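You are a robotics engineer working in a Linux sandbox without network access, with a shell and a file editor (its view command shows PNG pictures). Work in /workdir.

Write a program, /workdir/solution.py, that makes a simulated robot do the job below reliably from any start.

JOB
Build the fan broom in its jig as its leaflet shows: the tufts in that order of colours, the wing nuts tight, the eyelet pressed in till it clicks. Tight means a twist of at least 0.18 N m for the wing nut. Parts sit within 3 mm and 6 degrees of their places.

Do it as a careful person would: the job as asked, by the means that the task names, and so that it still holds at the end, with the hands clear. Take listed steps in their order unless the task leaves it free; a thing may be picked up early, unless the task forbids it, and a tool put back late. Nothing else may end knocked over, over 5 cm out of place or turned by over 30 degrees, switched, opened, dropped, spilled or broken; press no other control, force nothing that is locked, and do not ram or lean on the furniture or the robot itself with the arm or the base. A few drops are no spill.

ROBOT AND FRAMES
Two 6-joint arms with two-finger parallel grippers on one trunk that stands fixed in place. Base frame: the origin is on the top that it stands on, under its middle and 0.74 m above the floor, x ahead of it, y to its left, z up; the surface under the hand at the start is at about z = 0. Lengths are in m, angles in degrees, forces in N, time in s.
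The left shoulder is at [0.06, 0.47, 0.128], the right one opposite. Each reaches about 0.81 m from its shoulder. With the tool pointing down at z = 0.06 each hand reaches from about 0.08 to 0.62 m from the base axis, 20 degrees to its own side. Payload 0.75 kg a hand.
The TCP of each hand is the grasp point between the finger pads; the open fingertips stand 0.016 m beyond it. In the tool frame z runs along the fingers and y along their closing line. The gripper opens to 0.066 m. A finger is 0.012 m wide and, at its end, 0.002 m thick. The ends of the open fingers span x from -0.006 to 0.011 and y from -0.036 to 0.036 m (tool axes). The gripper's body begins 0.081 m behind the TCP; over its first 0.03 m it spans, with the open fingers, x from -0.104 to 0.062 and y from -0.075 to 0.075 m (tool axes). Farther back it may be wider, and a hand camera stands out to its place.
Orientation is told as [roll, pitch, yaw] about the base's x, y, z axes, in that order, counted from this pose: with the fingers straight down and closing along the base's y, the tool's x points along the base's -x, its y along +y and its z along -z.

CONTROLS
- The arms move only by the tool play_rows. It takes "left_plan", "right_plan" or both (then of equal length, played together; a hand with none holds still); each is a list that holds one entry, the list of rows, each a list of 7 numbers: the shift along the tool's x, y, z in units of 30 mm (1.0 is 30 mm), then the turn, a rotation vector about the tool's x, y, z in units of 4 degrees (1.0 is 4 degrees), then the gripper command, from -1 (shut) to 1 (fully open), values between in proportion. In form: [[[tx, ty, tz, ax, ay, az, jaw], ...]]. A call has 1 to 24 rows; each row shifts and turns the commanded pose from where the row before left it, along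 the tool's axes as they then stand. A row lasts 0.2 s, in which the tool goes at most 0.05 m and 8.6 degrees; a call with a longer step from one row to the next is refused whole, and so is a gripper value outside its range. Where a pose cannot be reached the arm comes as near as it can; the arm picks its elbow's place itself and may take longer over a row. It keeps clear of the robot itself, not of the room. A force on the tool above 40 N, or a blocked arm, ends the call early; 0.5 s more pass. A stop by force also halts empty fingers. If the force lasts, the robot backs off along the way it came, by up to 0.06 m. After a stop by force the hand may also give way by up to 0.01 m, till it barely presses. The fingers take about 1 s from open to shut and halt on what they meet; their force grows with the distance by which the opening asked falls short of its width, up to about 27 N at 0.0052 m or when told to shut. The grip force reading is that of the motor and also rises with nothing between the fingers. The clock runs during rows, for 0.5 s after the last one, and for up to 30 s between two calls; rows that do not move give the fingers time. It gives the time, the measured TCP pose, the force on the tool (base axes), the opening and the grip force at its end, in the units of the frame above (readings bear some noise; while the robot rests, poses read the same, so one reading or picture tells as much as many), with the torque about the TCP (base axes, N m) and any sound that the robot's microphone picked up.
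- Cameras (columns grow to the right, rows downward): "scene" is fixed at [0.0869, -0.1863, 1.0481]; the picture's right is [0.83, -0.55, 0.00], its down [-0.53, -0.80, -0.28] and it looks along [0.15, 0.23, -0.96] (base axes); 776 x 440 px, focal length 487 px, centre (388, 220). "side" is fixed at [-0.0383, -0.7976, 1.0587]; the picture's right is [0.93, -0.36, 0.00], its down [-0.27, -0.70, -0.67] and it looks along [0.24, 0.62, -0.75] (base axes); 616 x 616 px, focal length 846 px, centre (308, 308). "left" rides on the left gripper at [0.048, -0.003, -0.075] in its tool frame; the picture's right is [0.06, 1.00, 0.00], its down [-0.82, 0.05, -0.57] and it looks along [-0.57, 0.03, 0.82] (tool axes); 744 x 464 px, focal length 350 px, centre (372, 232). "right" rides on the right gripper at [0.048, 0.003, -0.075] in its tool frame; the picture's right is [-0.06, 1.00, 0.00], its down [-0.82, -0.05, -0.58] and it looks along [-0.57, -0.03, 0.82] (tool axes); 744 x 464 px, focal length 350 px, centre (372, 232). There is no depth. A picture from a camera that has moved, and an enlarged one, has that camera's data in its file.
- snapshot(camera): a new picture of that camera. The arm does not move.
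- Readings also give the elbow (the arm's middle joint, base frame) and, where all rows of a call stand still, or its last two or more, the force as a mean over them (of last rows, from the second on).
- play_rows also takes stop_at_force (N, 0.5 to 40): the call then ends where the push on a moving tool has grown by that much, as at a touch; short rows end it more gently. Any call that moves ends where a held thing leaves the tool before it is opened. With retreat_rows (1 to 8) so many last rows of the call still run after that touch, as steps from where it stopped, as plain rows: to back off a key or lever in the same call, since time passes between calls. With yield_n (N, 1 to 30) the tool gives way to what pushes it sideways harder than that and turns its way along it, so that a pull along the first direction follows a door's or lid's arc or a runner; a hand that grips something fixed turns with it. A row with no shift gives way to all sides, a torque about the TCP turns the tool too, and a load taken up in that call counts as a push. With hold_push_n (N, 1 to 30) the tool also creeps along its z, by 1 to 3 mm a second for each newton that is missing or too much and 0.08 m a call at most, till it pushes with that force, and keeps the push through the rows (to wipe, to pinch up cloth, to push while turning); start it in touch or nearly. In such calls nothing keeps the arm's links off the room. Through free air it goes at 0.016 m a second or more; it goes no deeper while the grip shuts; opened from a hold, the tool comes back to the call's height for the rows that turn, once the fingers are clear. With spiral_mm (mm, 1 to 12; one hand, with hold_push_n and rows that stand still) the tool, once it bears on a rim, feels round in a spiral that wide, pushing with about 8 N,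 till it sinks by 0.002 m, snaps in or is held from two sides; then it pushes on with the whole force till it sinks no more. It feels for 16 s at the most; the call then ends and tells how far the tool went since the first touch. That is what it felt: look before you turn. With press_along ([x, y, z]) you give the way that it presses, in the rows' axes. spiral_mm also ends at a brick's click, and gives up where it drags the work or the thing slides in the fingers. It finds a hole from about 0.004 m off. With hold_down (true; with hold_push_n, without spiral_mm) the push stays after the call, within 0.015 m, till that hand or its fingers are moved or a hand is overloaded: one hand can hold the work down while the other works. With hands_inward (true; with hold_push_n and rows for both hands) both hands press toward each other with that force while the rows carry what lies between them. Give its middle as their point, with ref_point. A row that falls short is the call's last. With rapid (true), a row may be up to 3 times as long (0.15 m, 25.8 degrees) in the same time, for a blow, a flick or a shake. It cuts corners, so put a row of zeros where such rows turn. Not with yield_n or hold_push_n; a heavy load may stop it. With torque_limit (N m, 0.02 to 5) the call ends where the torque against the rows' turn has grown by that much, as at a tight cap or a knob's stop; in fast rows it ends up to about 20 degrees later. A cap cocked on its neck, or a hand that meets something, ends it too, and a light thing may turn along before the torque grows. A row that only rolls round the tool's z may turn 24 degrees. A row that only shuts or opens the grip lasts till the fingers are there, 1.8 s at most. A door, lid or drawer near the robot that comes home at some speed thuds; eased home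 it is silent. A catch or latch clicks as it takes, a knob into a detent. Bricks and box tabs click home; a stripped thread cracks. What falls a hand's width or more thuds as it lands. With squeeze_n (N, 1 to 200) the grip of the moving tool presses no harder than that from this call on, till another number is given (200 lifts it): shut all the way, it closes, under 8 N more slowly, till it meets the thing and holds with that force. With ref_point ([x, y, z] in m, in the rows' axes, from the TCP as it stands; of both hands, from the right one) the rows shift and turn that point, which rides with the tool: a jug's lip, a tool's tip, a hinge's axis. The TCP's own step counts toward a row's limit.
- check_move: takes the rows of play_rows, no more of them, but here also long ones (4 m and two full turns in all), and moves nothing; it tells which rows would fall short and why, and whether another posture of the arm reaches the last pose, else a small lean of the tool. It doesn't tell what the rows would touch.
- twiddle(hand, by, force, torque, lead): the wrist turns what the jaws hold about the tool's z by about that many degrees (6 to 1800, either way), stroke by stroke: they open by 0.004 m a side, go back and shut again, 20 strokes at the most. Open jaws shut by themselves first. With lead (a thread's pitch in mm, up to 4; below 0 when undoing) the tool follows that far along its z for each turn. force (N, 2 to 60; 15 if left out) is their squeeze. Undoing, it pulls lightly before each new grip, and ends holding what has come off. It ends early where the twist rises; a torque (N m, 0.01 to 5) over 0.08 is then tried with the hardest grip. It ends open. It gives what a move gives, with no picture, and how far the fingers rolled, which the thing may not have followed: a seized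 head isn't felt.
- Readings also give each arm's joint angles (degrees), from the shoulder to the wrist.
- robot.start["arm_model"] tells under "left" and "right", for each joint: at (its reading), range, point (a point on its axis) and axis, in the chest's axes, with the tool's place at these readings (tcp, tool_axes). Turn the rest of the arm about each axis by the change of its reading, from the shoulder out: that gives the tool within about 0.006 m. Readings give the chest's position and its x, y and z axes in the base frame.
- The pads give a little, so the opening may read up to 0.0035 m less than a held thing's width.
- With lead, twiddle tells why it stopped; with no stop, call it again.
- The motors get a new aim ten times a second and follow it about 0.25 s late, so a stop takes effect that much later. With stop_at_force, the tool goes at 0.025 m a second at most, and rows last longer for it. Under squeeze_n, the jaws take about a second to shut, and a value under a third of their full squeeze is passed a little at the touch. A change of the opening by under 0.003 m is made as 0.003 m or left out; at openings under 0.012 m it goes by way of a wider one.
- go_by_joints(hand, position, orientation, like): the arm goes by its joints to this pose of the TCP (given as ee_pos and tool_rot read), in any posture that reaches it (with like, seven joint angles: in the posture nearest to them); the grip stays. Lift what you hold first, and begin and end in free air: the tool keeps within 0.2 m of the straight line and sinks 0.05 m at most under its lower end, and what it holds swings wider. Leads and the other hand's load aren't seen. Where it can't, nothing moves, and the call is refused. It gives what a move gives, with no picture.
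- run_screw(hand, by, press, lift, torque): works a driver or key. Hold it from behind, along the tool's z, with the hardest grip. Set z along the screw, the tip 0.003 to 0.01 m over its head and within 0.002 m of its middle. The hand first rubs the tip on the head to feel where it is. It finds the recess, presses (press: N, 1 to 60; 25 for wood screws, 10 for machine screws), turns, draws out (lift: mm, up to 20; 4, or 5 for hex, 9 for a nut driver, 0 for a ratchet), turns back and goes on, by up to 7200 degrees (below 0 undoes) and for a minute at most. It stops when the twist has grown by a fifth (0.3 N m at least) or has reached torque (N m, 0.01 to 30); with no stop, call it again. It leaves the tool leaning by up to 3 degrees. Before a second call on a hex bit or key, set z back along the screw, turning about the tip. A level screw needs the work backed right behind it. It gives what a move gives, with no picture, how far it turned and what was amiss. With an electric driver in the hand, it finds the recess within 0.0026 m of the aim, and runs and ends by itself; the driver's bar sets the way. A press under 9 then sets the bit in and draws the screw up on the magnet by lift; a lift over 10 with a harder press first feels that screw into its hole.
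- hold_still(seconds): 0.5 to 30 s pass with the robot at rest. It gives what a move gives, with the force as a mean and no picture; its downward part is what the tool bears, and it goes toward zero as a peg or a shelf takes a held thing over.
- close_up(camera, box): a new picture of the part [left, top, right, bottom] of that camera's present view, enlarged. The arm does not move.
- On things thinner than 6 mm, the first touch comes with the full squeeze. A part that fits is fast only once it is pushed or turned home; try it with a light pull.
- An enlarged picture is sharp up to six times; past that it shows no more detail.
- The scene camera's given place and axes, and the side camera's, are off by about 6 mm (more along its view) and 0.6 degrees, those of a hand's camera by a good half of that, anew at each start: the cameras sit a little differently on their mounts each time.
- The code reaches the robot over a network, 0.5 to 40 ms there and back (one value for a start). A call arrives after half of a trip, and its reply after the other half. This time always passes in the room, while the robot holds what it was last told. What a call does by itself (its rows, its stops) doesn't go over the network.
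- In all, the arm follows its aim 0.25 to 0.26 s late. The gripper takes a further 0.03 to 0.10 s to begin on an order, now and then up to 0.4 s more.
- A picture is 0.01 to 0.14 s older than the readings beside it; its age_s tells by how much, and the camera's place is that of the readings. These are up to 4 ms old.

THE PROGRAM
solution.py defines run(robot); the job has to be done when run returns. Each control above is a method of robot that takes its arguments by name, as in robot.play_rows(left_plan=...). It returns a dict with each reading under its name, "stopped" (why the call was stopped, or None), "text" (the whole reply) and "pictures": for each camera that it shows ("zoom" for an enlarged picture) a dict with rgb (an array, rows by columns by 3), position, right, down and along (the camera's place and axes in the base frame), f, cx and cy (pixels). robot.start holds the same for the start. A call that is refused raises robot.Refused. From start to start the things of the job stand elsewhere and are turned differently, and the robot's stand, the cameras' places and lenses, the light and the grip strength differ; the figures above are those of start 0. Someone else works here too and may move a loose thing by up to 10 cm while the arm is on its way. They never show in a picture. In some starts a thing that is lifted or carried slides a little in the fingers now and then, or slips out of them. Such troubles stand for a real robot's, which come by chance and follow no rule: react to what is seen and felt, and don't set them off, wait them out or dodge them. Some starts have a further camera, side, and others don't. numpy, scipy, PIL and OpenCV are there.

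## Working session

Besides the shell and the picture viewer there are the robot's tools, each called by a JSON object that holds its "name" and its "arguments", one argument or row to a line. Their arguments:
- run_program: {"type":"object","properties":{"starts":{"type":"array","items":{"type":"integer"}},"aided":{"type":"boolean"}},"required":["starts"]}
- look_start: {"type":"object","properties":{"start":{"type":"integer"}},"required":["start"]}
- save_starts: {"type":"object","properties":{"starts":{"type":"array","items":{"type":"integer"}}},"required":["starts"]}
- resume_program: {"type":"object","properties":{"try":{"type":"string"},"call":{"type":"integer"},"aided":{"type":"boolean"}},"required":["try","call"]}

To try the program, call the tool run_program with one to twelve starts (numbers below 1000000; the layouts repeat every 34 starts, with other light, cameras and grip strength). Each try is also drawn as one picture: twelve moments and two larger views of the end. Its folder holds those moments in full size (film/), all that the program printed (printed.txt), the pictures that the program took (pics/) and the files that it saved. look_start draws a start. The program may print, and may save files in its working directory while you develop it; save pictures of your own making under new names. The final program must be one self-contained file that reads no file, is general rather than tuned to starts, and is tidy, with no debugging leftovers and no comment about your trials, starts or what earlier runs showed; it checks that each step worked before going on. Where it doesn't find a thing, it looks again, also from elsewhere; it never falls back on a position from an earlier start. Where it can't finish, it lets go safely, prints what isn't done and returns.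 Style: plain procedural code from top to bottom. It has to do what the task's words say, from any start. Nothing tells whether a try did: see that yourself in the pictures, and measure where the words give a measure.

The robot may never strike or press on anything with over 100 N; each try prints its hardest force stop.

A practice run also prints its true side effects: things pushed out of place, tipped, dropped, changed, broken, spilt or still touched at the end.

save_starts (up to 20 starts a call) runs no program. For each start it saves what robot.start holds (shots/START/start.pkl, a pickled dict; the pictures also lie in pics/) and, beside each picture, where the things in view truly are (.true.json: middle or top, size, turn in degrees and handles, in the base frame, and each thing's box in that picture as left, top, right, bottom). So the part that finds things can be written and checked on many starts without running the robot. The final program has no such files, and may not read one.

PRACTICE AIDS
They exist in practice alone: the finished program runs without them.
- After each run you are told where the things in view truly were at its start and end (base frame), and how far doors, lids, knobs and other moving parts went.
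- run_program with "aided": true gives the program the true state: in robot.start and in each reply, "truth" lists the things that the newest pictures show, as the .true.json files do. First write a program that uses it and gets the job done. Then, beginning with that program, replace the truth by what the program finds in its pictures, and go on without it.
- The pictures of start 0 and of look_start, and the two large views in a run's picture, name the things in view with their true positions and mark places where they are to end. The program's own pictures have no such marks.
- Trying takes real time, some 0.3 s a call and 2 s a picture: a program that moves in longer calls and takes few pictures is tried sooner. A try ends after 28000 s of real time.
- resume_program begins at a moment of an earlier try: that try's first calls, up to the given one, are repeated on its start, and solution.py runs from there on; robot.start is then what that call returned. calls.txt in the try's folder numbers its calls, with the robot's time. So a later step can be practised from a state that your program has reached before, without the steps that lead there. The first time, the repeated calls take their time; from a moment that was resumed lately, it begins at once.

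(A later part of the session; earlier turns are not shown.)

```bash
cd /workdir; cat src/a_base.py src/b_models.py src/c_vision.py
```

```text
"""Builds the fan broom in its jig. Lengths are in mm, angles in degrees, poses are 4 x 4 matrices."""
import itertools

import cv2
import numpy as np
from numpy.linalg import inv, norm
from scipy.optimize import least_squares
from scipy.spatial import ConvexHull
from scipy.spatial.transform import Rotation

HANDS = ('left', 'right')
ARM = {hand: {} for hand in HANDS}
CAMERA = {}
ROOM = {}
PARTS = []


class Trouble(Exception):
    """A step that did not work."""


# ---------------------------------------------------------------- geometry

def shift(x=0., y=0., z=0.):
    pose = np.eye(4)
    pose[:3, 3] = x, y, z
    return pose


def turn(axis, angle):
    i, j = {'x': (1, 2), 'y': (2, 0), 'z': (0, 1)}[axis]
    pose = np.eye(4)
    pose[i, i] = pose[j, j] = np.cos(np.radians(angle))
    pose[j, i] = np.sin(np.radians(angle))
    pose[i, j] = -pose[j, i]
    return pose


def twist(vector):
    """The pose for three shifts and a rotation vector."""
    pose = shift(*vector[:3])
    pose[:3, :3] = cv2.Rodrigues(np.radians(np.array(vector[3:], float)))[0]
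    return pose


def untwist(pose):
    return np.r_[pose[:3, 3], Rotation.from_matrix(pose[:3, :3]).as_rotvec(degrees=True)]


def apply(pose, points):
    return np.asarray(points, float) @ pose[:3, :3].T + pose[:3, 3]


def flat(x, y, yaw, z=0.):
    return shift(x, y, z) @ turn('z', yaw)


def heading(pose):
    return np.degrees(np.arctan2(pose[1, 0], pose[0, 0]))


def lean(pose):
    return np.degrees(np.arccos(min(1., abs(pose[2, 2]))))


def wrap(angle, period=360.):
    return (angle + period / 2) % period - period / 2


def apart(first, second):
    return norm(first[:2, 3] - second[:2, 3])


def polar(radius, angle):
    """A point of the fan; the angle counts from its middle line."""
    return radius * np.sin(np.radians(angle)), radius * np.cos(np.radians(angle))


def pointing(yaw, pitch=0., roll=0.):
    """The tool pointing down; a positive pitch leans it away from its camera."""
    return turn('z', yaw) @ turn('y', pitch) @ turn('x', roll) @ turn('y', 180)


# ---------------------------------------------------------------- shapes of the things

TABLE, WOOD, BROWN, RED, YELLOW, GREEN, BLUE, STRAW, STEEL, HUB, HOLE, DULL, UNSURE = range(13)
TINTS = np.array([(0, 0, 0), (.17, .36, 0), (.38, .25, 0), (.68, .06, 0), (.07, .72, 0), (-.34, .66, 0), (-.35, -.47, 0),
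                  (.11, .19, 0), (0, -.03, 0), (0, -.03, 0), (.38, .25, 0), (.2, .2, 0), (0, 0, 0)])
PLATE = [(35, -110), (125, 60), (163.25, 169.05), (64.7, 241.5)]
PLATE += [(-x, y) for x, y in PLATE[::-1]]
STUDS = [polar(112, 47.5), (0, 83), polar(112, -47.5)]
STUD_TOP, CLAMP_TOP, FAN_TOP, HANDLE_TOP = 55., 42.7, 33.7, 30.
EYE_HOLE = (0, -85)
SLOT_PITCH = 12
WING = [(5, 1), (8, 1), (16, 8), (18, 16), (15, 20.15), (8.9, 18.1), (5, 9.1)]


def prism(outline, bottom, top):
    return np.array([(x, y, z) for z in (bottom, top) for x, y in outline], float)


def circle(radius, middle=(0, 0), corners=16):
    return np.array([polar(radius, angle) for angle in np.arange(corners) * 360 / corners]) + middle


def block(x0, x1, y0, y1, bottom, top):
    return prism([(x0, y0), (x1, y0), (x1, y1), (x0, y1)], bottom, top)


def lathed(profile, middle=(0, 0), corners=16):
    """A round body from (radius, height) pairs."""
    return np.array([(x, y, z) for radius, z in profile for x, y in circle(radius, middle, corners)])


def arc(inner, outer, half, bottom, top, pieces):
    angles = np.linspace(-half, half, pieces + 1)
    return [prism([polar(inner, a), polar(outer, a), polar(outer, b), polar(inner, b)], bottom, top)
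            for a, b in zip(angles, angles[1:])]


def ring(inner, outer, bottom, top, chamfer):
    """A ring with chamfered rims, in convex pieces."""
    section = [point for r, s in ((inner, 1), (outer, -1)) for z, t in ((bottom, 1), (top, -1))
               for point in ((r + s * chamfer, z), (r, z + t * chamfer))]
    return [np.array([(*polar(r, angle + side), z) for r, z in section for side in (0, 15)]) for angle in range(0, 360, 15)]


def make_model(solids, spacing, backdrop=TABLE, rough=0.):
    """Faces and evenly spaced edge points of a list of convex (corners, material) solids with so rough a surface."""
    planes, points, tangents, owners = [], [], [], []
    for corners, material in solids:
        hull = ConvexHull(corners)
        planes.append(hull.equations[np.unique(hull.equations.round(3) + 0., axis=0, return_index=True)[1]])
        for face, neighbours in enumerate(hull.neighbors if material != UNSURE else []):
            for k, other in enumerate(neighbours):
                if other > face and hull.equations[face, :3] @ hull.equations[other, :3] < .9999:
                    start, end = corners[np.delete(hull.simplices[face], k)]
                    count = max(1, round(norm(end - start) / spacing))
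                    points += [start + (end - start) * (i + .5) / count for i in range(count)]
                    tangents += [(end - start) / norm(end - start)] * count
                    owners += [material] * count
    return dict(planes=np.vstack(planes).astype(np.float32), firsts=np.cumsum([0] + [len(p) for p in planes[:-1]]),
                materials=np.array([material for _, material in solids]), points=np.array(points),
                tangents=np.array(tangents), owners=np.array(owners), corners=np.vstack([corners for corners, _ in solids]),
                backdrop=backdrop, rough=rough)


def slot_wall(slot, side, radius):
    return apply(turn('z', -slot * SLOT_PITCH), [8 * side, np.sqrt(radius ** 2 - 64), 0])[:2]


def jig_solids():
    stock = arc(73, 95, 54, 12, FAN_TOP, 12) + arc(94, 130, 54, 12, 20, 12)
    stock += [block(-13, 13, -70, 76, 12, HANDLE_TOP), block(-15, 15, -100, -70, 12, HANDLE_TOP)]
    stock += [prism([slot_wall(k, 1, 94), slot_wall(k, 1, 129.7), slot_wall(k + 1, -1, 129.7),
                     slot_wall(k + 1, -1, 94)], 12, 30.6) for k in range(-3, 3)]
    wood = [prism(PLATE, 0, 12), block(-15, 15, -110, -100.5, 12, 23.4)] + arc(200, 215, 43, 12, 22, 10)
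    steel = [lathed([(2.95, FAN_TOP), (2.95, STUD_TOP - 1.5), (2, STUD_TOP)], stud, 12) for stud in STUDS]
    for side in (-1, 1):
        stock.append(prism([slot_wall(3 * side, side, 94), slot_wall(3 * side, side, 129.2), polar(130, 45 * side),
                            polar(130, 54 * side), polar(94, 54 * side)], 12, FAN_TOP))
        wood += [block(14 * side, 27 * side, y - 12.5, y + 12.5, 12, 23.4) for y in (22.5, -47.5)]
        steel += [prism(circle(4.3, (70 * side, 20), 12), 12, 13), prism(circle(4.3, (102.5 * side, 89.1), 12), 12, 24)]
    beside = [block(121, 129, -205, -35, 0, 12), block(113, 137, -205, -35, 0, 3), block(20, 60, -195, -155, 0, 22)]
    hole = [prism(circle(6.5, EYE_HOLE, 24), 13, HANDLE_TOP + .02)]
    groups = (stock, BROWN), (wood, WOOD), (steel, STEEL), (hole, HOLE), (beside, UNSURE)
    return [(solid, material) for group, material in groups for solid in group]


def tuft_solids(colour):
    """A tuft along y, from its butt at the origin."""
    along_y = turn('x', -90)
    straw = np.vstack([lathed([(6.5, 75)], corners=8), lathed([(1, 170)], corners=8) * (19, 7, 1)])
    return [(apply(along_y, lathed([(6.8, 2.3), (6.8, 59.7)])), colour),
            (apply(along_y, lathed([(5.2, 0), (5.6, 75)])), DULL), (apply(along_y, straw), UNSURE)]


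def clamp_solids():
    holes = [prism(circle(3.75, stud), -.02, 9.02) for stud in STUDS]
    return [(s, RED) for s in arc(73, 129, 54, 0, 9, 24)] + [(s, DULL) for s in holes]


def washer_solids():
    return [(s, STEEL) for s in ring(3.5, 11, 0, 2.6, .5)]


def nut_solids():
    wing = np.array([(x, y, z) for x, z in WING for y in (-1.75, 1.75)])
    return [(wing, STEEL), (wing * (-1, 1, 1), STEEL)] + [(s, HUB) for s in ring(3.35, 7, 0, 9.1, .5)]


def eyelet_solids():
    shank = [lathed([(5.1, 0), (6.4, 2.1), (6.4, 12)], corners=24)]
    return [(s, STEEL) for s in ring(4, 11.5, 12, 21, .5)] + [(s, HUB) for s in shank]

# ---------------------------------------------------------------- pictures and edge fitting

def given_pose(raw):
    """The camera's pose as the robot tells it."""
    pose = shift(*np.array(raw['position']) * 1000)
    pose[:3, :3] = Rotation.from_matrix(np.array([raw['right'], raw['down'], raw['along']]).T).as_matrix()
    return pose


def lens_of(camera, raw):
    """A picture's camera data, without its colours."""
    return dict(camera=camera, f=raw['f'], centre=np.array([raw['cx'], raw['cy']]),
                free=np.ones(np.shape(raw['rgb'])[:2], np.uint8))


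def white_balance(raw):
    """The gains that make the plain surfaces in a picture grey."""
    rgb = np.asarray(raw['rgb'], np.float32)[::4, ::4].reshape(-1, 3)
    tint = tint_of(rgb)
    plain = tint[(np.abs(tint).max(1) < .25) & (rgb.min(1) > 60)]
    cast = np.median(plain, 0) if len(plain) > 500 else np.zeros(2)
    return np.exp([-cast[0], 0, cast[1]]).astype(np.float32)


def tint_of(rgb):
    """Red against green and green against blue, which shade hardly changes."""
    return -np.diff(np.log(rgb + 12), axis=-1)


def project(pic, points, pose=np.eye(4)):
    seen = apply(inv(pic['pose']) @ pose, points)
    return pic['f'] * seen[..., :2] / np.maximum(seen[..., 2:], 1) + pic['centre'], seen[..., 2]


def sample(image, pixels, border=cv2.BORDER_REPLICATE):
    pixels = (pixels - .5).astype(np.float32)
    return cv2.remap(image, pixels[..., 0], pixels[..., 1], cv2.INTER_LINEAR, borderMode=border)


def in_view(pic, pixels):
    height, width = pic['free'].shape
    inside = (pixels > 3).all(-1) & (pixels < (width - 3, height - 3)).all(-1)
    u, v = np.moveaxis(np.where(inside[..., None], pixels, 0).astype(int), -1, 0)
    return inside & (pic['free'][v, u] > 0)


def top_view(pic, area, height, cell):
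    """The level plane at this height over (x0, x1, y0, y1): colours, what is in view, and each cell's place."""
    x, y = np.meshgrid(np.arange(area[0], area[1], cell), np.arange(area[2], area[3], cell))
    places = np.stack([x, y, np.full(x.shape, height)], -1)
    pixels, depth = project(pic, places)
    seen = in_view(pic, pixels) & (depth > 20)
    coarse = cell * pic['f'] / np.median(depth[seen]) if seen.any() else 1
    rgb = cv2.GaussianBlur(pic['rgb'], (0, 0), .4 * coarse) if coarse > 1.3 else pic['rgb']
    return sample(rgb, np.clip(pixels, -9, 9999)), seen, places


def first_hit(model, pic, pose, pixels):
    """Material, depth and surface normal of the model at these pixels."""
    camera = inv(pose) @ pic['pose']
    rays = np.c_[(pixels - pic['centre']) / pic['f'], np.ones(len(pixels))] @ camera[:3, :3].T
    gap = -(model['planes'][:, :3] @ camera[:3, 3] + model['planes'][:, 3]).astype(np.float32)
    slope = rays.astype(np.float32) @ model['planes'][:, :3].T
    depth = gap / np.where(slope == 0, 1e-9, slope)
    enter = np.maximum.reduceat(np.where(slope < 0, depth, -np.inf), model['firsts'], axis=1)
    leave = np.minimum.reduceat(np.where(slope >= 0, depth, np.inf), model['firsts'], axis=1)
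    enter = np.where((enter < leave) & (enter > 0), enter, np.inf)
    nearest = enter.min(1)
    material = np.where(np.isfinite(nearest), model['materials'][enter.argmin(1)], model['backdrop'])
    face = model['planes'][(depth == nearest[:, None]).argmax(1), :3]
    return material, nearest, face * np.isin(material, (STEEL, HUB))[:, None]


def differ(first, second, crease):
    """Whether two hits lie on other materials, or on either side of a crease in metal."""
    return (first[0] != second[0]) | (norm(first[2] - second[2], axis=1) > crease)


def outline(model, pic, pose):
    """The model's visible edge points, with their normals and steps of tint."""
    pixels, depth = project(pic, model['points'], pose)
    along = project(pic, model['points'] + .1 * model['tangents'], pose)[0] - pixels
    length = norm(along, axis=1)
    keep = np.flatnonzero((depth > 20) & in_view(pic, pixels) & (length * depth > .035 * pic['f']))
    normals = along[keep, ::-1] * (1, -1) / length[keep, None]
    if not len(keep):
        return np.zeros((0, 3)), normals, normals
    crease = .7 if pic['f'] > 7 * depth[keep].mean() else .95
    before, after = (first_hit(model, pic, pose, pixels[keep] + normals * s) for s in (-.05, .05))
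    good = differ(before, after, crease) & (before[0] != UNSURE) & (after[0] != UNSURE)
    good &= np.abs(np.minimum(before[1], after[1]) - depth[keep]) < 1.2
    for near, s in ((before, -2.5), (after, 2.5)):
        if good.any():
            beside = first_hit(model, pic, pose, (pixels[keep] + normals * s)[good])
            good[good] = ~differ([a[good] for a in near], beside, crease)
    return model['points'][keep[good]], normals[good], (TINTS[after[0]] - TINTS[before[0]])[good]


def find_edges(pic, pixels, normals, steps, reach):
    """How far along each normal the picture has its edge, and whether it has one."""
    offsets = np.arange(-reach - 4, reach + 4.1, .5)
    line = pixels[:, None] + normals[:, None] * offsets[:, None]
    across = (normals[:, ::-1] * (1, -1))[:, None]
    profile = np.mean([sample(pic['rgb'], line + across * s) for s in (-1.5, -.5, .5, 1.5)], 0)
    slope = np.pad(norm(profile[:, 2:] - profile[:, :-2], axis=2), ((0, 0), (1, 1)))
    size = norm(steps, axis=1)
    colours = np.dstack([tint_of(profile), np.log(profile[..., 1] + 12)])
    summed = np.cumsum((colours * (steps / np.maximum(size, .01)[:, None] ** 2)[:, None]).sum(2), 1)
    j = np.arange(8, len(offsets) - 8)
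    tinted = np.minimum((summed[:, j + 6] - summed[:, j + 1] - summed[:, j - 2] + summed[:, j - 7]) / 5, 1)
    plain = slope[:, j] / (slope[:, j] + 12)
    strength = np.where((size > .1)[:, None], tinted, plain)
    best = (strength * np.exp(-.5 * (offsets[j] / (.9 * reach)) ** 2)).argmax(1)
    rows = np.arange(len(best))[:, None]
    found = strength[rows[:, 0], best] > .3
    peak = j[best] - 3 + slope[rows, j[best, None] + np.arange(-3, 4)].argmax(1)
    weights = slope[rows, peak[:, None] + np.arange(-2, 3)] ** 2
    return offsets[peak] + .5 * weights @ np.arange(-2, 3) / (weights.sum(1) + 1e-6), found


def fit_model(model, pic, guess, doubt, reaches, frame=None, edges=outline):
    """Move the model onto the picture's edges, held to the guess by its doubt along and about the frame's axes.

    Gives the pose, the share of the outline that fits, the number of fitting points and the spread left.
    """
    frame = guess if frame is None else frame
    move, doubt, rest = np.zeros(6), np.array(doubt, float), inv(frame) @ guess
    grain = max(1., model['rough'] * pic['f'] / norm(pic['pose'][:3, 3] - frame[:3, 3]))
    for reach in (max(3, int(reach / grain)) for reach in reaches):
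        pose = frame @ twist(move) @ rest
        points, normals, steps = edges(model, pic, pose)
        pixels = project(pic, points, pose)[0]
        offsets, found = find_edges(pic, pixels, normals * grain, steps, reach) if len(points) else (0, np.zeros(0, bool))
        if found.sum() < 8:
            return guess, 0., 0, doubt

        def misfit(vector):
            moved = project(pic, points, frame @ twist(vector) @ rest)[0] - pixels
            return ((moved * normals).sum(1) / grain - offsets)[found]

        for k in range(6):
            error = misfit(move)
            slopes = np.array([(misfit(move + e * 1e-3) - error) * 1e3 for e in np.eye(6)]).T
            scale = max(.5, reach / 2 * .6 ** k)
            weights = 1 / (1 + (error / scale) ** 2) / (2 * scale) ** 2
            stiffness = slopes.T @ (slopes * weights[:, None]) + np.diag(doubt ** -2)
            move = move - np.linalg.solve(stiffness, slopes.T @ (weights * error) + move / doubt ** 2)
    fitting = int((np.abs(misfit(move)) < 1).sum())
    return frame @ twist(move) @ rest, fitting / len(points), fitting, np.sqrt(np.diag(inv(stiffness)))


def best_matches(layers, stencil, yaws):
    """For each cell, the best correlation of the layers with the stencil of each yaw, and that yaw."""
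    best, best_yaw = np.full(layers[0].shape, -np.inf, np.float32), np.zeros(layers[0].shape)
    for yaw in yaws:
        score = sum(cv2.filter2D(np.float32(layer), -1, np.float32(kernel), borderType=cv2.BORDER_CONSTANT)
                    for layer, kernel in zip(layers, stencil(yaw)))
        best_yaw[score > best] = yaw
        best = np.maximum(best, score)
    return best, best_yaw


def paint(solids, pose, radius, cell):
    """The footprint of convex solids in a square of cells about the origin."""
    half = int(radius / cell)
    image = np.zeros((2 * half + 1, 2 * half + 1), np.uint8)
    for corners in solids:
        cells = (apply(pose, corners)[:, :2] / cell + half) * 16
        cv2.fillConvexPoly(image, cv2.convexHull(cells.round().astype(np.int32)), 1, shift=4)
    return image.astype(np.float32)


def likeness(rgb, material, width=.11):
    return np.exp(-.5 * (norm(tint_of(rgb) - TINTS[material, :2], axis=-1) / width) ** 2)


def spot_jig(pic, area, yaws):
    """The jig's rough pose from its two wood colours, and how much of it matches."""
    rgb, seen, places = top_view(pic, area, 20, 4)
    wood, brown = likeness(rgb, WOOD) * seen, likeness(rgb, BROWN) * seen
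    stock = [corners for corners, material in jig_solids() if material == BROWN]
    plate = [prism(PLATE, 0, 1)]

    def stencil(yaw):
        pose = turn('z', yaw) @ shift(0, -80)
        inner, whole = paint(stock, pose, 230, 4), paint(plate, pose, 230, 4)
        around = cv2.dilate(whole, np.ones((13, 13))) - whole
        return (whole - 3 * inner - around) / whole.sum(), (3 * inner - .5 * whole - .5 * around) / whole.sum()

    score, yaw = best_matches((wood, brown), stencil, yaws)
    cell = np.unravel_index(score.argmax(), score.shape)
    return flat(*places[cell][:2], yaw[cell]) @ shift(0, -80), score[cell]
```

```bash
cd /workdir; cat src/d_arm.py src/e_calib.py
```

```text
# ---------------------------------------------------------------- the arms

SIGN = {'left': -1, 'right': 1}
JOINT_LOW = np.array([-170, -95, 30, -150, 12, -172])
JOINT_HIGH = np.array([170, 66, 160, 150, 121, 172])
SAG = np.array([0, -1., -.55, 0, 0, 0])
FRICTION = np.array([.12, .7, .35, .15, .2, .25])
FINE = np.array([.025, .03, .08, .1, .1, .3])
FULL_OPEN = 66.
TIP = np.array([3.7, 0, 15.2])
BODY = np.array([(0, y, -100, 22) for y in (-55, -28, 0, 28, 55)] + [(0, 0, z, 35) for z in (-130, -165, -200)]
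                + [(50, 0, -78, 14), (30, 0, -88, 12), (-80, 0, -108, 27), (-50, 0, -120, 18)])
FINGER_TIP = block(-1.26, 8.75, -.1, 1.58, 15.22, 15.22)[:4]
FINGER_NECK = block(-14, 15.7, 3.46, 17.34, -20, -20)[:4]
FINGER_ROOT = block(-23, 20, 5, 33, -62, -27)
FINGER = np.vstack([FINGER_TIP + (FINGER_NECK - FINGER_TIP) * share for share in (0, .12, .25, .45, .7, 1)] + [FINGER_ROOT])
FINGER = np.vstack([FINGER, (FINGER[::2] + FINGER[1::2]) / 2])


def shoulder(hand):
    return np.array([60., -470. * SIGN[hand], 128.])


def links(hand, q):
    """Poses of the elbow, the wrist and the tool at these joint angles."""
    s = SIGN[hand]
    elbow = shift(*shoulder(hand)) @ turn('z', s * q[0]) @ turn('y', q[1]) @ shift(60, 0, 300)
    wrist = elbow @ turn('y', q[2]) @ shift(z=300)
    return elbow, wrist, wrist @ turn('z', s * q[3]) @ turn('y', q[4]) @ turn('z', s * q[5]) @ shift(z=199.7)


def forward(hand, q):
    return links(hand, q)[2]


def inverse(hand, pose):
    s, wrist = SIGN[hand], apply(pose, [0, 0, -199.7]) - shoulder(hand)
    reach, upper = norm(wrist), np.hypot(60, 300)
    bearing, drop = np.degrees([np.arctan2(wrist[1], wrist[0]), np.arccos(wrist[2] / reach)])
    at_shoulder, at_wrist = (np.degrees(np.arccos(np.clip((a * a + reach * reach - b * b) / (2 * a * reach), -1, 1)))
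                             for a, b in ((upper, 300), (300, upper)))
    q1 = drop - at_shoulder - np.degrees(np.arctan2(60, 300))
    rest = (turn('z', bearing) @ turn('y', drop + at_wrist)).T @ pose
    return np.array([s * bearing, q1, drop + at_wrist - q1, s * np.degrees(np.arctan2(rest[1, 2], rest[0, 2])),
                     np.degrees(np.arccos(np.clip(rest[2, 2], -1, 1))), s * np.degrees(np.arctan2(rest[2, 1], -rest[2, 0]))])


def tool(hand):
    """Where the tool truly is."""
    return forward(hand, ARM[hand]['q'] + ARM[hand]['offsets'])


def joints_for(hand, pose):
    """The joint readings at which the tool truly has this pose, or None if it is out of reach."""
    true = inverse(hand, pose)
    q = true - ARM[hand]['offsets']
    return q if min(true[2], q[2]) > JOINT_LOW[2] and (q > JOINT_LOW).all() and (q < JOINT_HIGH).all() else None


def read_pose(reply, hand):
    pose = shift(*np.array(reply[hand + '_ee_pos']) * 1000)
    pose[:3, :3] = Rotation.from_euler('xyz', reply[hand + '_tool_rot'], degrees=True).as_matrix()
    return pose @ turn('y', 180)


def call(control, **arguments):
    """One call of the robot; its readings are noted."""
    robot = ROOM['robot']
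    try:
        reply = getattr(robot, control)(**arguments)
    except robot.Refused as refusal:
        raise Trouble(f'{control} was refused: {refusal}')
    ROOM['heard'] += ''.join(line for line in reply.get('text', '').splitlines() if line.startswith('heard'))
    for hand in HANDS:
        if hand + '_ee_pos' in reply:
            ARM[hand].update(q=inverse(hand, read_pose(reply, hand)), width=reply[hand + '_gripper_width'] * 1000,
                             joints=reply[hand + '_joint angles'])
    return reply


def play(hand, poses, pace=45., **options):
    """Send the arm through these commanded poses; gives the last reply."""
    arm, rows = ARM[hand], []
    for pose in poses:
        step = untwist(inv(arm['sent']) @ pose)
        count = int(max(1, np.ceil(norm(step[:3]) / pace), np.ceil(norm(step[3:]) / 8.4)))
        for k in range(count):
            along = apply(twist([0, 0, 0, *(-step[3:] * k / count)]), step[:3])
            rows.append([*map(float, along / count / 30), *map(float, step[3:] / count / 4), arm['jaw'] / 33 - 1])
        arm['sent'] = pose
    for first in range(0, len(rows), 24):
        reply = call('play_rows', **{hand + '_plan': [rows[first:first + 24]]}, **options)
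        if reply['stopped']:
            resync(hand)
            break
    return reply


def resync(hand):
    """Tell the arm its commanded pose outright, so that rows count from a known one."""
    pose = forward(hand, ARM[hand]['q'] + SAG)
    angles = Rotation.from_matrix((pose @ turn('y', 180))[:3, :3]).as_euler('xyz', degrees=True)
    call('go_by_joints', hand=hand, position=(pose[:3, 3] / 1000).tolist(), orientation=angles.tolist(),
         like=list(ARM[hand]['joints']))
    ARM[hand]['sent'] = pose


def glide(hand, path, pace=45., urge=1., **options):
    """Run through joint angles, leading each joint by its sag and its friction."""
    poses, last = [], ARM[hand]['q']
    for q in path:
        poses.append(forward(hand, q + SAG + urge * FRICTION * np.clip((q - last) / FINE, -1, 1)))
        last = q
    return play(hand, poses, pace, **options)


def between(hand, start, end, pace=45.):
    """Joint angles from start to end, about a row apart."""
    poses = [forward(hand, start + (end - start) * share) for share in np.linspace(0, 1, 7)]
    steps = np.array([untwist(inv(a) @ b) for a, b in zip(poses, poses[1:])])
    count = int(6 * max(norm(steps[:, :3], axis=1).max() / pace, norm(steps[:, 3:], axis=1).max() / 8.4) * 1.1) + 1
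    return [start + (end - start) * (k + 1) / count for k in range(count)]


def straight(hand, start, goal, pace):
    """Joint angles along the straight way between two true poses, or None if some are out of reach."""
    step = untwist(inv(start) @ goal)
    count = int(max(norm(step[:3]) / pace, norm(step[3:]) / 7)) + 1
    path = [joints_for(hand, start @ twist(step * (k + 1) / count)) for k in range(count)]
    return None if any(q is None for q in path) else path


def slide(hand, goal, pace=20., **options):
    path = straight(hand, tool(hand), goal, pace)
    if path is None:
        raise Trouble('a pose is out of reach')
    return glide(hand, path, **options)


def settle(hand, goal, tolerance, tries=8):
    """Nudge the joints till the fingertips are at the goal."""
    aim, urge = joints_for(hand, goal), np.ones(6)
    for _ in range(tries if aim is not None else 0):
        miss = apply(tool(hand), TIP) - apply(goal, TIP)
        if norm(miss[:2]) < tolerance and abs(miss[2]) < tolerance + .3:
            return True
        before = ARM[hand]['q']
        glide(hand, [aim], urge=urge)
        stuck = np.abs(ARM[hand]['q'] - before) < .3 * np.abs(aim - before) - FINE / 2
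        urge = np.where(stuck, np.minimum(urge + .3, 2.2), 1)
    return False


def go(hand, goal, pace, tolerance):
    slide(hand, goal, pace)
    settle(hand, goal, tolerance)


def jaws(hand, width, **options):
    ARM[hand]['jaw'] = float(width)
    return play(hand, [ARM[hand]['sent']], **options)


def roll(hand, angle, step=24., **options):
    """Turn the wrist alone, clockwise as seen from above; gives the reason of a stop, or None."""
    arm, count = ARM[hand], int(np.ceil(abs(angle) / step))
    for first in range(0, count, 24):
        rows = [[0., 0., 0., 0., 0., float(angle) / count / 4, arm['jaw'] / 33 - 1]] * min(24, count - first)
        stopped = call('play_rows', **{hand + '_plan': [rows]}, **options)['stopped']
        if stopped:
            resync(hand)
            return stopped
    arm['sent'] = arm['sent'] @ turn('z', angle)
    return None


def faces(corners):
    return np.unique(ConvexHull(corners).equations.round(4), axis=0)


def distance(solids, points):
    """About how far each point is from the nearest of some convex solids, given by their faces."""
    planes, firsts = np.vstack(solids), np.cumsum([0] + [len(solid) for solid in solids[:-1]])
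    return np.maximum.reduceat(points @ planes[:, :3].T + planes[:, 3], firsts, axis=1).min(1)


def finger_points(width):
    side = np.c_[FINGER + (0, width / 2, 0), np.zeros(len(FINGER))]
    return np.vstack([side, side * (1, -1, 1, 1)])


def clearance(hand, q, solids, points):
    """The least room between the solids and the arm with these (x, y, z, radius) points on its tool."""
    elbow, wrist, pose = links(hand, q + ARM[hand]['offsets'])
    forearm = np.linspace(elbow[:3, 3], wrist[:3, 3], 6)
    spine = np.vstack([forearm, apply(elbow, [(-60, 0, 0)])])
    return (distance(solids, np.vstack([apply(pose, points[:, :3]), spine])) - np.r_[points[:, 3], [30] * 6, 45]).min()


def bulk(hand):
    """The gripper and what it holds, as points on the tool."""
    return np.vstack([BODY, finger_points(max(ARM[hand]['jaw'], ARM[hand]['width'])), ARM[hand]['load']])


def raised(hand, pose):
    """Joint angles straight up from the pose, and inward where the reach ends, till all is above the work."""
    points, path = bulk(hand), []
    inward = np.r_[shoulder(hand)[:2] - pose[:2, 3], 0] / norm(shoulder(hand)[:2] - pose[:2, 3])
    while (distance(ROOM['low'], apply(pose, points[:, :3])) - points[:, 3]).min() < 22 and len(path) < 12:
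        for way in (0, 6, 12, 20):
            higher = shift(*(inward * way + (0, 0, 15))) @ pose
            if joints_for(hand, higher) is not None:
                path.append(joints_for(hand, higher))
                break
        else:
            break
        pose = higher
    return path


def tucked(hand, q):
    """The arm drawn in at the same bearing and wrist roll."""
    return np.array([q[0], -18., 104., 0., 94., q[5]])


def travel(hand, goal, pace=45.):
    """Go up, over and down to a true pose, by the first route that keeps clear of the room."""
    start, end = ARM[hand]['q'], joints_for(hand, goal)
    if end is None:
        raise Trouble('a pose is out of reach')
    up, down = [start] + raised(hand, tool(hand)), raised(hand, goal)[::-1] + [end]
    other = HANDS[hand == 'left']
    solids = ROOM['tall'] + ROOM['low'] + [faces(arm_hull(other))]
    routes = []
    for via in ([], [tucked(hand, up[-1])], [tucked(hand, down[0])], [tucked(hand, up[-1]), tucked(hand, down[0])]):
        stops = [up[-1]] + via + [down[0]]
        route = [q for a, b in zip(stops, stops[1:]) for q in between(hand, a, b, pace)]
        room = [clearance(hand, q, solids, bulk(hand)) for q in [up[-1]] + route]
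        routes.append((min(room) - min(room[0], room[-1], 18), route))
        if routes[-1][0] > -3:
            break
    reply = glide(hand, up[1:] + max(routes, key=lambda r: r[0])[1] + down[1:])
    if reply['stopped']:
        raise Trouble(f'the {hand} arm was stopped: {reply["stopped"]}')
    if min(q[2] for q in up + down) < 48:
        resync(hand)


def arm_hull(hand):
    elbow, wrist, pose = links(hand, ARM[hand]['q'])
    spine = np.vstack([shoulder(hand), elbow[:3, 3], wrist[:3, 3], apply(pose, bulk(hand)[:, :3])])
    return (spine[:, None] + 30 * np.vstack([np.eye(3), -np.eye(3)])).reshape(-1, 3)


def park(hand):
    """Draw the arm in at its own side of the table."""
    rest = tucked(hand, np.array([0., 0, 0, 0, 0, 0]))
    if np.abs(ARM[hand]['q'] - rest).max() > 8:
        travel(hand, forward(hand, rest + ARM[hand]['offsets']))


def lay_out_room():
    """The fixed things as convex solids: the tall ones, and what lies low on the table."""
    jig, leaflet = ROOM['jig'], ROOM['jig'] @ ROOM['leaflet']
    mast = [lathed([(50, 0), (50, 45)]), lathed([(34, 0), (34, 95)]),
            np.vstack([lathed([(20, 90)]), lathed([(30, 700)], (-100, 0))])]
    bases = [lathed([(r, 0), (r, z)], shoulder(hand)[:2], 8) for hand in HANDS for r, z in ((108, 15), (70, 150))]
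    stand = [(x, y, z) for y in (-212, 212) for x, z in ((-2, 0), (-2, 8), (150, 270), (195, 0))]
    walls = [apply(jig, block(-900, 900, 718, 1000, -10, 900)), apply(leaflet, block(200, 400, -1000, 1000, -10, 900))]
    other_work = apply(jig, block(-170, 250, -900, -560, 0, 110))
    ROOM['tall'] = [faces(solid) for solid in mast + bases + walls + [apply(leaflet, stand), other_work]]
    ROOM['fittings'] = [faces(apply(jig, corners)) for corners, _ in jig_solids()]
    ROOM['low'] = [faces(block(-900, 1500, -1500, 1500, -100, 25)), faces(apply(jig, prism(PLATE, 0, 42))),
                   faces(apply(jig, block(-108, 108, 45, 130, 0, 66)))]


def take_turn(hand):
    """Only one arm is out over the table at a time."""
    park(HANDS[hand == 'left'])


# ---------------------------------------------------------------- cameras and calibration

JIG_MIDDLE = shift(0, 83, 33)
SHEET = shift(z=5) @ turn('y', 30)
SHEET_CORNERS = np.array([(0, -210, 0), (0, 210, 0), (0, 210, 297), (0, -210, 297)], float)


def hide(pic, pose, corners, margin=0):
    """Leave out the part of the picture that this convex body covers."""
    pixels, depth = project(pic, corners, pose)
    if depth.min() > 3:
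        hull = cv2.convexHull(np.clip(pixels, -3e4, 3e4).astype(np.int32))
        cv2.fillConvexPoly(pic['free'], hull, 0)
        cv2.polylines(pic['free'], [hull], True, 0, 2 * margin + 1)


def hide_fingers(pic, pose, width):
    for side in (1, -1):
        for corners in (np.vstack([FINGER_TIP, FINGER_NECK, FINGER_ROOT[4:] * (.7, .7, 1)]), FINGER_ROOT,
                        block(-25, 22, 5, 75, -80, -55)):
            hide(pic, pose, (corners + (0, width / 2, 0)) * (1, side, 1), 4)


def prepare(camera, raw):
    """A picture with the best known pose of its camera."""
    pic = dict(lens_of(camera, raw), rgb=np.asarray(raw['rgb'], np.float32) * CAMERA[camera]['gains'], pose=eye(camera))
    if camera in HANDS:
        pic['tool'] = tool(camera)
        hide_fingers(pic, pic['tool'], ARM[camera]['width'])
    return pic


def eye(camera):
    """The camera's present pose."""
    return tool(camera) @ ARM[camera]['mount'] if camera in HANDS else CAMERA[camera]['pose']


def take(camera, box=None):
    reply = call('snapshot', camera=camera) if box is None else call('close_up', camera=camera, box=box)
    return prepare(camera, next(iter(reply['pictures'].values())))


def take_close(camera, points, margin):
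    """An enlarged picture of these points and the margin around them."""
    lens = dict(CAMERA[camera], pose=eye(camera))
    pixels, depth = project(lens, points)
    size = np.array(lens['free'].shape[::-1], float)
    share = np.clip(((np.ptp(pixels, axis=0) + 2 * margin * lens['f'] / max(depth.min(), 20)) / size).max(), .25, 1)
    corner = np.clip((pixels.min(0) + pixels.max(0) - size * share) / 2, 0, size * (1 - share))
    return take(camera, np.r_[corner, corner + size * share].round().astype(int).tolist() if share < .9 else None)


def line_edges(model, pic, pose):
    """Like outline, for a model that is only a list of lines, with the same step of colour across each."""
    pixels = project(pic, model['points'], pose)[0]
    along = project(pic, model['points'] + .1 * model['tangents'], pose)[0] - pixels
    keep = in_view(pic, pixels)
    normals = along[:, ::-1] * (1, -1) / (norm(along, axis=1)[:, None] + 1e-9)
    return model['points'][keep], normals[keep], np.tile(model['step'], (keep.sum(), 1))


def line_model(lines, count, step):
    shares = np.linspace(.1, .9, count)[:, None]
    return dict(points=np.vstack([a + (b - a) * shares for a, b in lines]), step=step, rough=0.,
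                tangents=np.vstack([np.tile((b - a) / norm(b - a), (count, 1)) for a, b in lines]))


def find_mount(hand):
    """Where the camera sits, from the outline of the open fingers."""
    lines = []
    for side in (1, -1):
        tip, neck = ((corners + (0, ARM[hand]['width'] / 2, 0)) * (1, side, 1) for corners in (FINGER_TIP, FINGER_NECK))
        lines += [line[::side] for line in ((neck[2], tip[2]), (tip[1], tip[0]), (tip[0], neck[0]))]
    pic = take(hand)
    pic['free'][:] = 1
    pose, share = fit_model(line_model(lines, 16, (0, 0, -.6)), pic, pic['tool'], (4, 4, 5, .4, .4, .4),
                            (40, 25, 12, 6, 3), edges=line_edges)[:2]
    if share > .75:
        ARM[hand]['mount'] = inv(pose) @ pic['pose']
    return share > .75


def calibrate():
    """Fit the joints' offsets and the jig's place to all views of the jig."""
    def misfit(x):
        ROOM['jig'], ARM['left']['offsets'], ARM['right']['offsets'] = flat(*x[:3]), x[3:9], x[9:]
        rows = [(x - ROOM['first fit']) / (15, 15, 2, *[2, .7, .7, 2, 2, 2] * 2)]
        for hand, q, seen, spread in ROOM['views']:
            camera = forward(hand, q + ARM[hand]['offsets']) @ ARM[hand]['mount']
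            rows.append(untwist(inv(ROOM['jig'] @ JIG_MIDDLE) @ camera @ seen @ JIG_MIDDLE) / spread)
        return np.concatenate(rows)

    ROOM['fit'] = least_squares(misfit, ROOM['fit'], loss='soft_l1', f_scale=2., max_nfev=12).x
    misfit(ROOM['fit'])
    lay_out_room()


def bearing(hand, point):
    return np.degrees(np.arctan2(point[1] - shoulder(hand)[1], point[0] - shoulder(hand)[0]))


def is_free(hand, pose, room=15):
    q = joints_for(hand, pose)
    return q is not None and clearance(hand, q, ROOM['tall'] + ROOM['low'], bulk(hand)) > room


def view_pose(hand, point, range_, yaws, pitches, row=150):
    """The first free pose of the tool from which its camera has the point in that row and at that range."""
    ray = np.array([0, (row - 232) / 350, 1])
    ahead = apply(ARM[hand]['mount'], ray / norm(ray) * range_)
    poses = (shift(*point) @ pointing(yaw, pitch) @ shift(*-ahead) for pitch in pitches for yaw in yaws)
    return next((pose for pose in poses if is_free(hand, pose)), None)


def find_jig(pic):
    """The jig's pose in a picture of the whole table, or None."""
    guess, score = spot_jig(pic, (0, 800, -500, 500), range(-180, 180, 6))
    pic['free'] &= cv2.erode((pic['rgb'].max(2) > 60).astype(np.uint8), np.ones((3, 3)))
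    reaches = (25, 18, 12, 7, 4, 3) if pic['camera'] in HANDS else (8, 5, 3, 2)
    doubt = (15, 15, 15, 4, 4, 5) if pic['camera'] in HANDS else (15, 15, 10, 1, 1, 5)
    pose, share, count, _ = fit_model(ROOM['model'], pic, guess, doubt, reaches)
    return pose if score > .15 and share > .5 and count > 100 else None


def find_leaflet(pics):
    """Where the leaflet stands beside the jig: its white sheet is brighter than all around it."""
    rim = line_model(list(zip(SHEET_CORNERS, np.roll(SHEET_CORNERS, -1, 0))), 20, (0, 0, .25))
    inward = np.cross((1, 0, 0), rim['tangents']) * 5
    poses = np.array([flat(x, y, yaw) for x in range(150, 240, 4) for y in range(-80, 280, 6) for yaw in range(-8, 9, 2)])
    score = np.zeros(len(poses))
    for pic in pics:
        light, sides = np.log(cv2.blur(pic['rgb'].min(2), (3, 3)) + 12), []
        for points in (rim['points'] + inward, rim['points'] - inward):
            moved = np.einsum('nij,kj->nki', poses, np.c_[apply(SHEET, points), np.ones(len(points))])[..., :3]
            pixels, depth = project(pic, moved, ROOM['jig'])
            sides.append(np.where(in_view(pic, pixels) & (depth > 20), sample(light, np.clip(pixels, -9, 9999)), np.nan))
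        score += np.nansum(np.clip(sides[0] - sides[1], -.1, .25) * (sides[0] > np.median(light) - .3), 1)
    return poses[score.argmax()] if score.max() > 4 else None


def look_at_jig(hand, range_, turned, pitches):
    middle = apply(ROOM['jig'], [0, 70, 30])
    pose = view_pose(hand, middle, range_, bearing(hand, middle) + turned * np.array([1, .8, 1.3, .5, 1.6]), pitches)
    if pose is None:
        return None
    travel(hand, pose)
    pic = take(hand)
    if any(view[0] == hand for view in ROOM['views']):
        seen, share, _, spread = fit_model(ROOM['model'], pic, ROOM['jig'], (15, 15, 15, 4, 4, 4), (25, 14, 7, 4, 3))
    else:
        seen, share, spread = find_jig(dict(pic, free=pic['free'].copy())), 1., np.zeros(6)
    if seen is not None and share > .6:
        ROOM['views'].append((hand, ARM[hand]['q'], inv(pic['pose']) @ seen, np.hypot(3 * spread, [.5] * 3 + [.12] * 3)))
        calibrate()
    return pic


def set_up(robot):
    """Find the jig and the leaflet, and learn how far the arms and their cameras are off."""
    ROOM.update(robot=robot, views=[], heard='', mistakes=[], model=make_model(jig_solids(), 3), jig=flat(360, -90, 0), leaflet=shift(150, 95))
    lay_out_room()
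    for hand in HANDS:
        pose = read_pose(robot.start, hand)
        mount = inv(pose) @ given_pose(robot.start['pictures'][hand])
        ARM[hand].update({'q': inverse(hand, pose), 'sent': pose, 'offsets': np.zeros(6), 'mount': mount,
                          'joints': robot.start[hand + '_joint angles'], 'jaw': FULL_OPEN, 'width': FULL_OPEN,
                          'load': np.zeros((0, 4)), 'part': None})
    for camera, raw in robot.start['pictures'].items():
        CAMERA[camera] = dict(lens_of(camera, raw), gains=white_balance(raw), pose=given_pose(raw))
    for hand in HANDS:
        resync(hand)
        park(hand)
        for angle in (0, 40, -40, 80):
            if angle:
                slide(hand, tool(hand) @ turn('z', angle))
            if find_mount(hand):
                break
        else:
            raise Trouble(f'the {hand} fingers were not recognised')
    ROOM['fixed'] = [camera for camera in robot.start['pictures'] if camera not in HANDS]
    pics = {camera: take(camera) for camera in ROOM['fixed']}
    seen = {camera: find_jig(pic) for camera, pic in pics.items()}
    seen = {camera: pose for camera, pose in seen.items() if pose is not None}
    for pose in list(seen.values())[:1]:
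        ROOM['jig'] = flat(*pose[:2, 3], heading(pose))
    ROOM['fit'] = ROOM['first fit'] = np.r_[ROOM['jig'][:2, 3], heading(ROOM['jig']), np.zeros(12)]
    pics = [dict(pics[camera], pose=ROOM['jig'] @ inv(pose) @ pics[camera]['pose']) for camera, pose in seen.items()]
    leaflet = find_leaflet(pics)
    ROOM['leaflet'] = ROOM['leaflet'] if leaflet is None else leaflet
    lay_out_room()
    for hand in HANDS:
        for view in ((300, 0, (5, -5, -15)), (200, 80, (0, 15, 30)), (200, -80, (0, 15, 30)), (190, 0, (15, 0, -10))):
            look_at_jig(hand, *view)
        if sum(view[0] == hand for view in ROOM['views']) < 2:
            raise Trouble(f'the {hand} camera did not find the jig')
        park(hand)
    for camera, pose in seen.items():
        CAMERA[camera]['pose'] = ROOM['jig'] @ inv(pose) @ CAMERA[camera]['pose']
```

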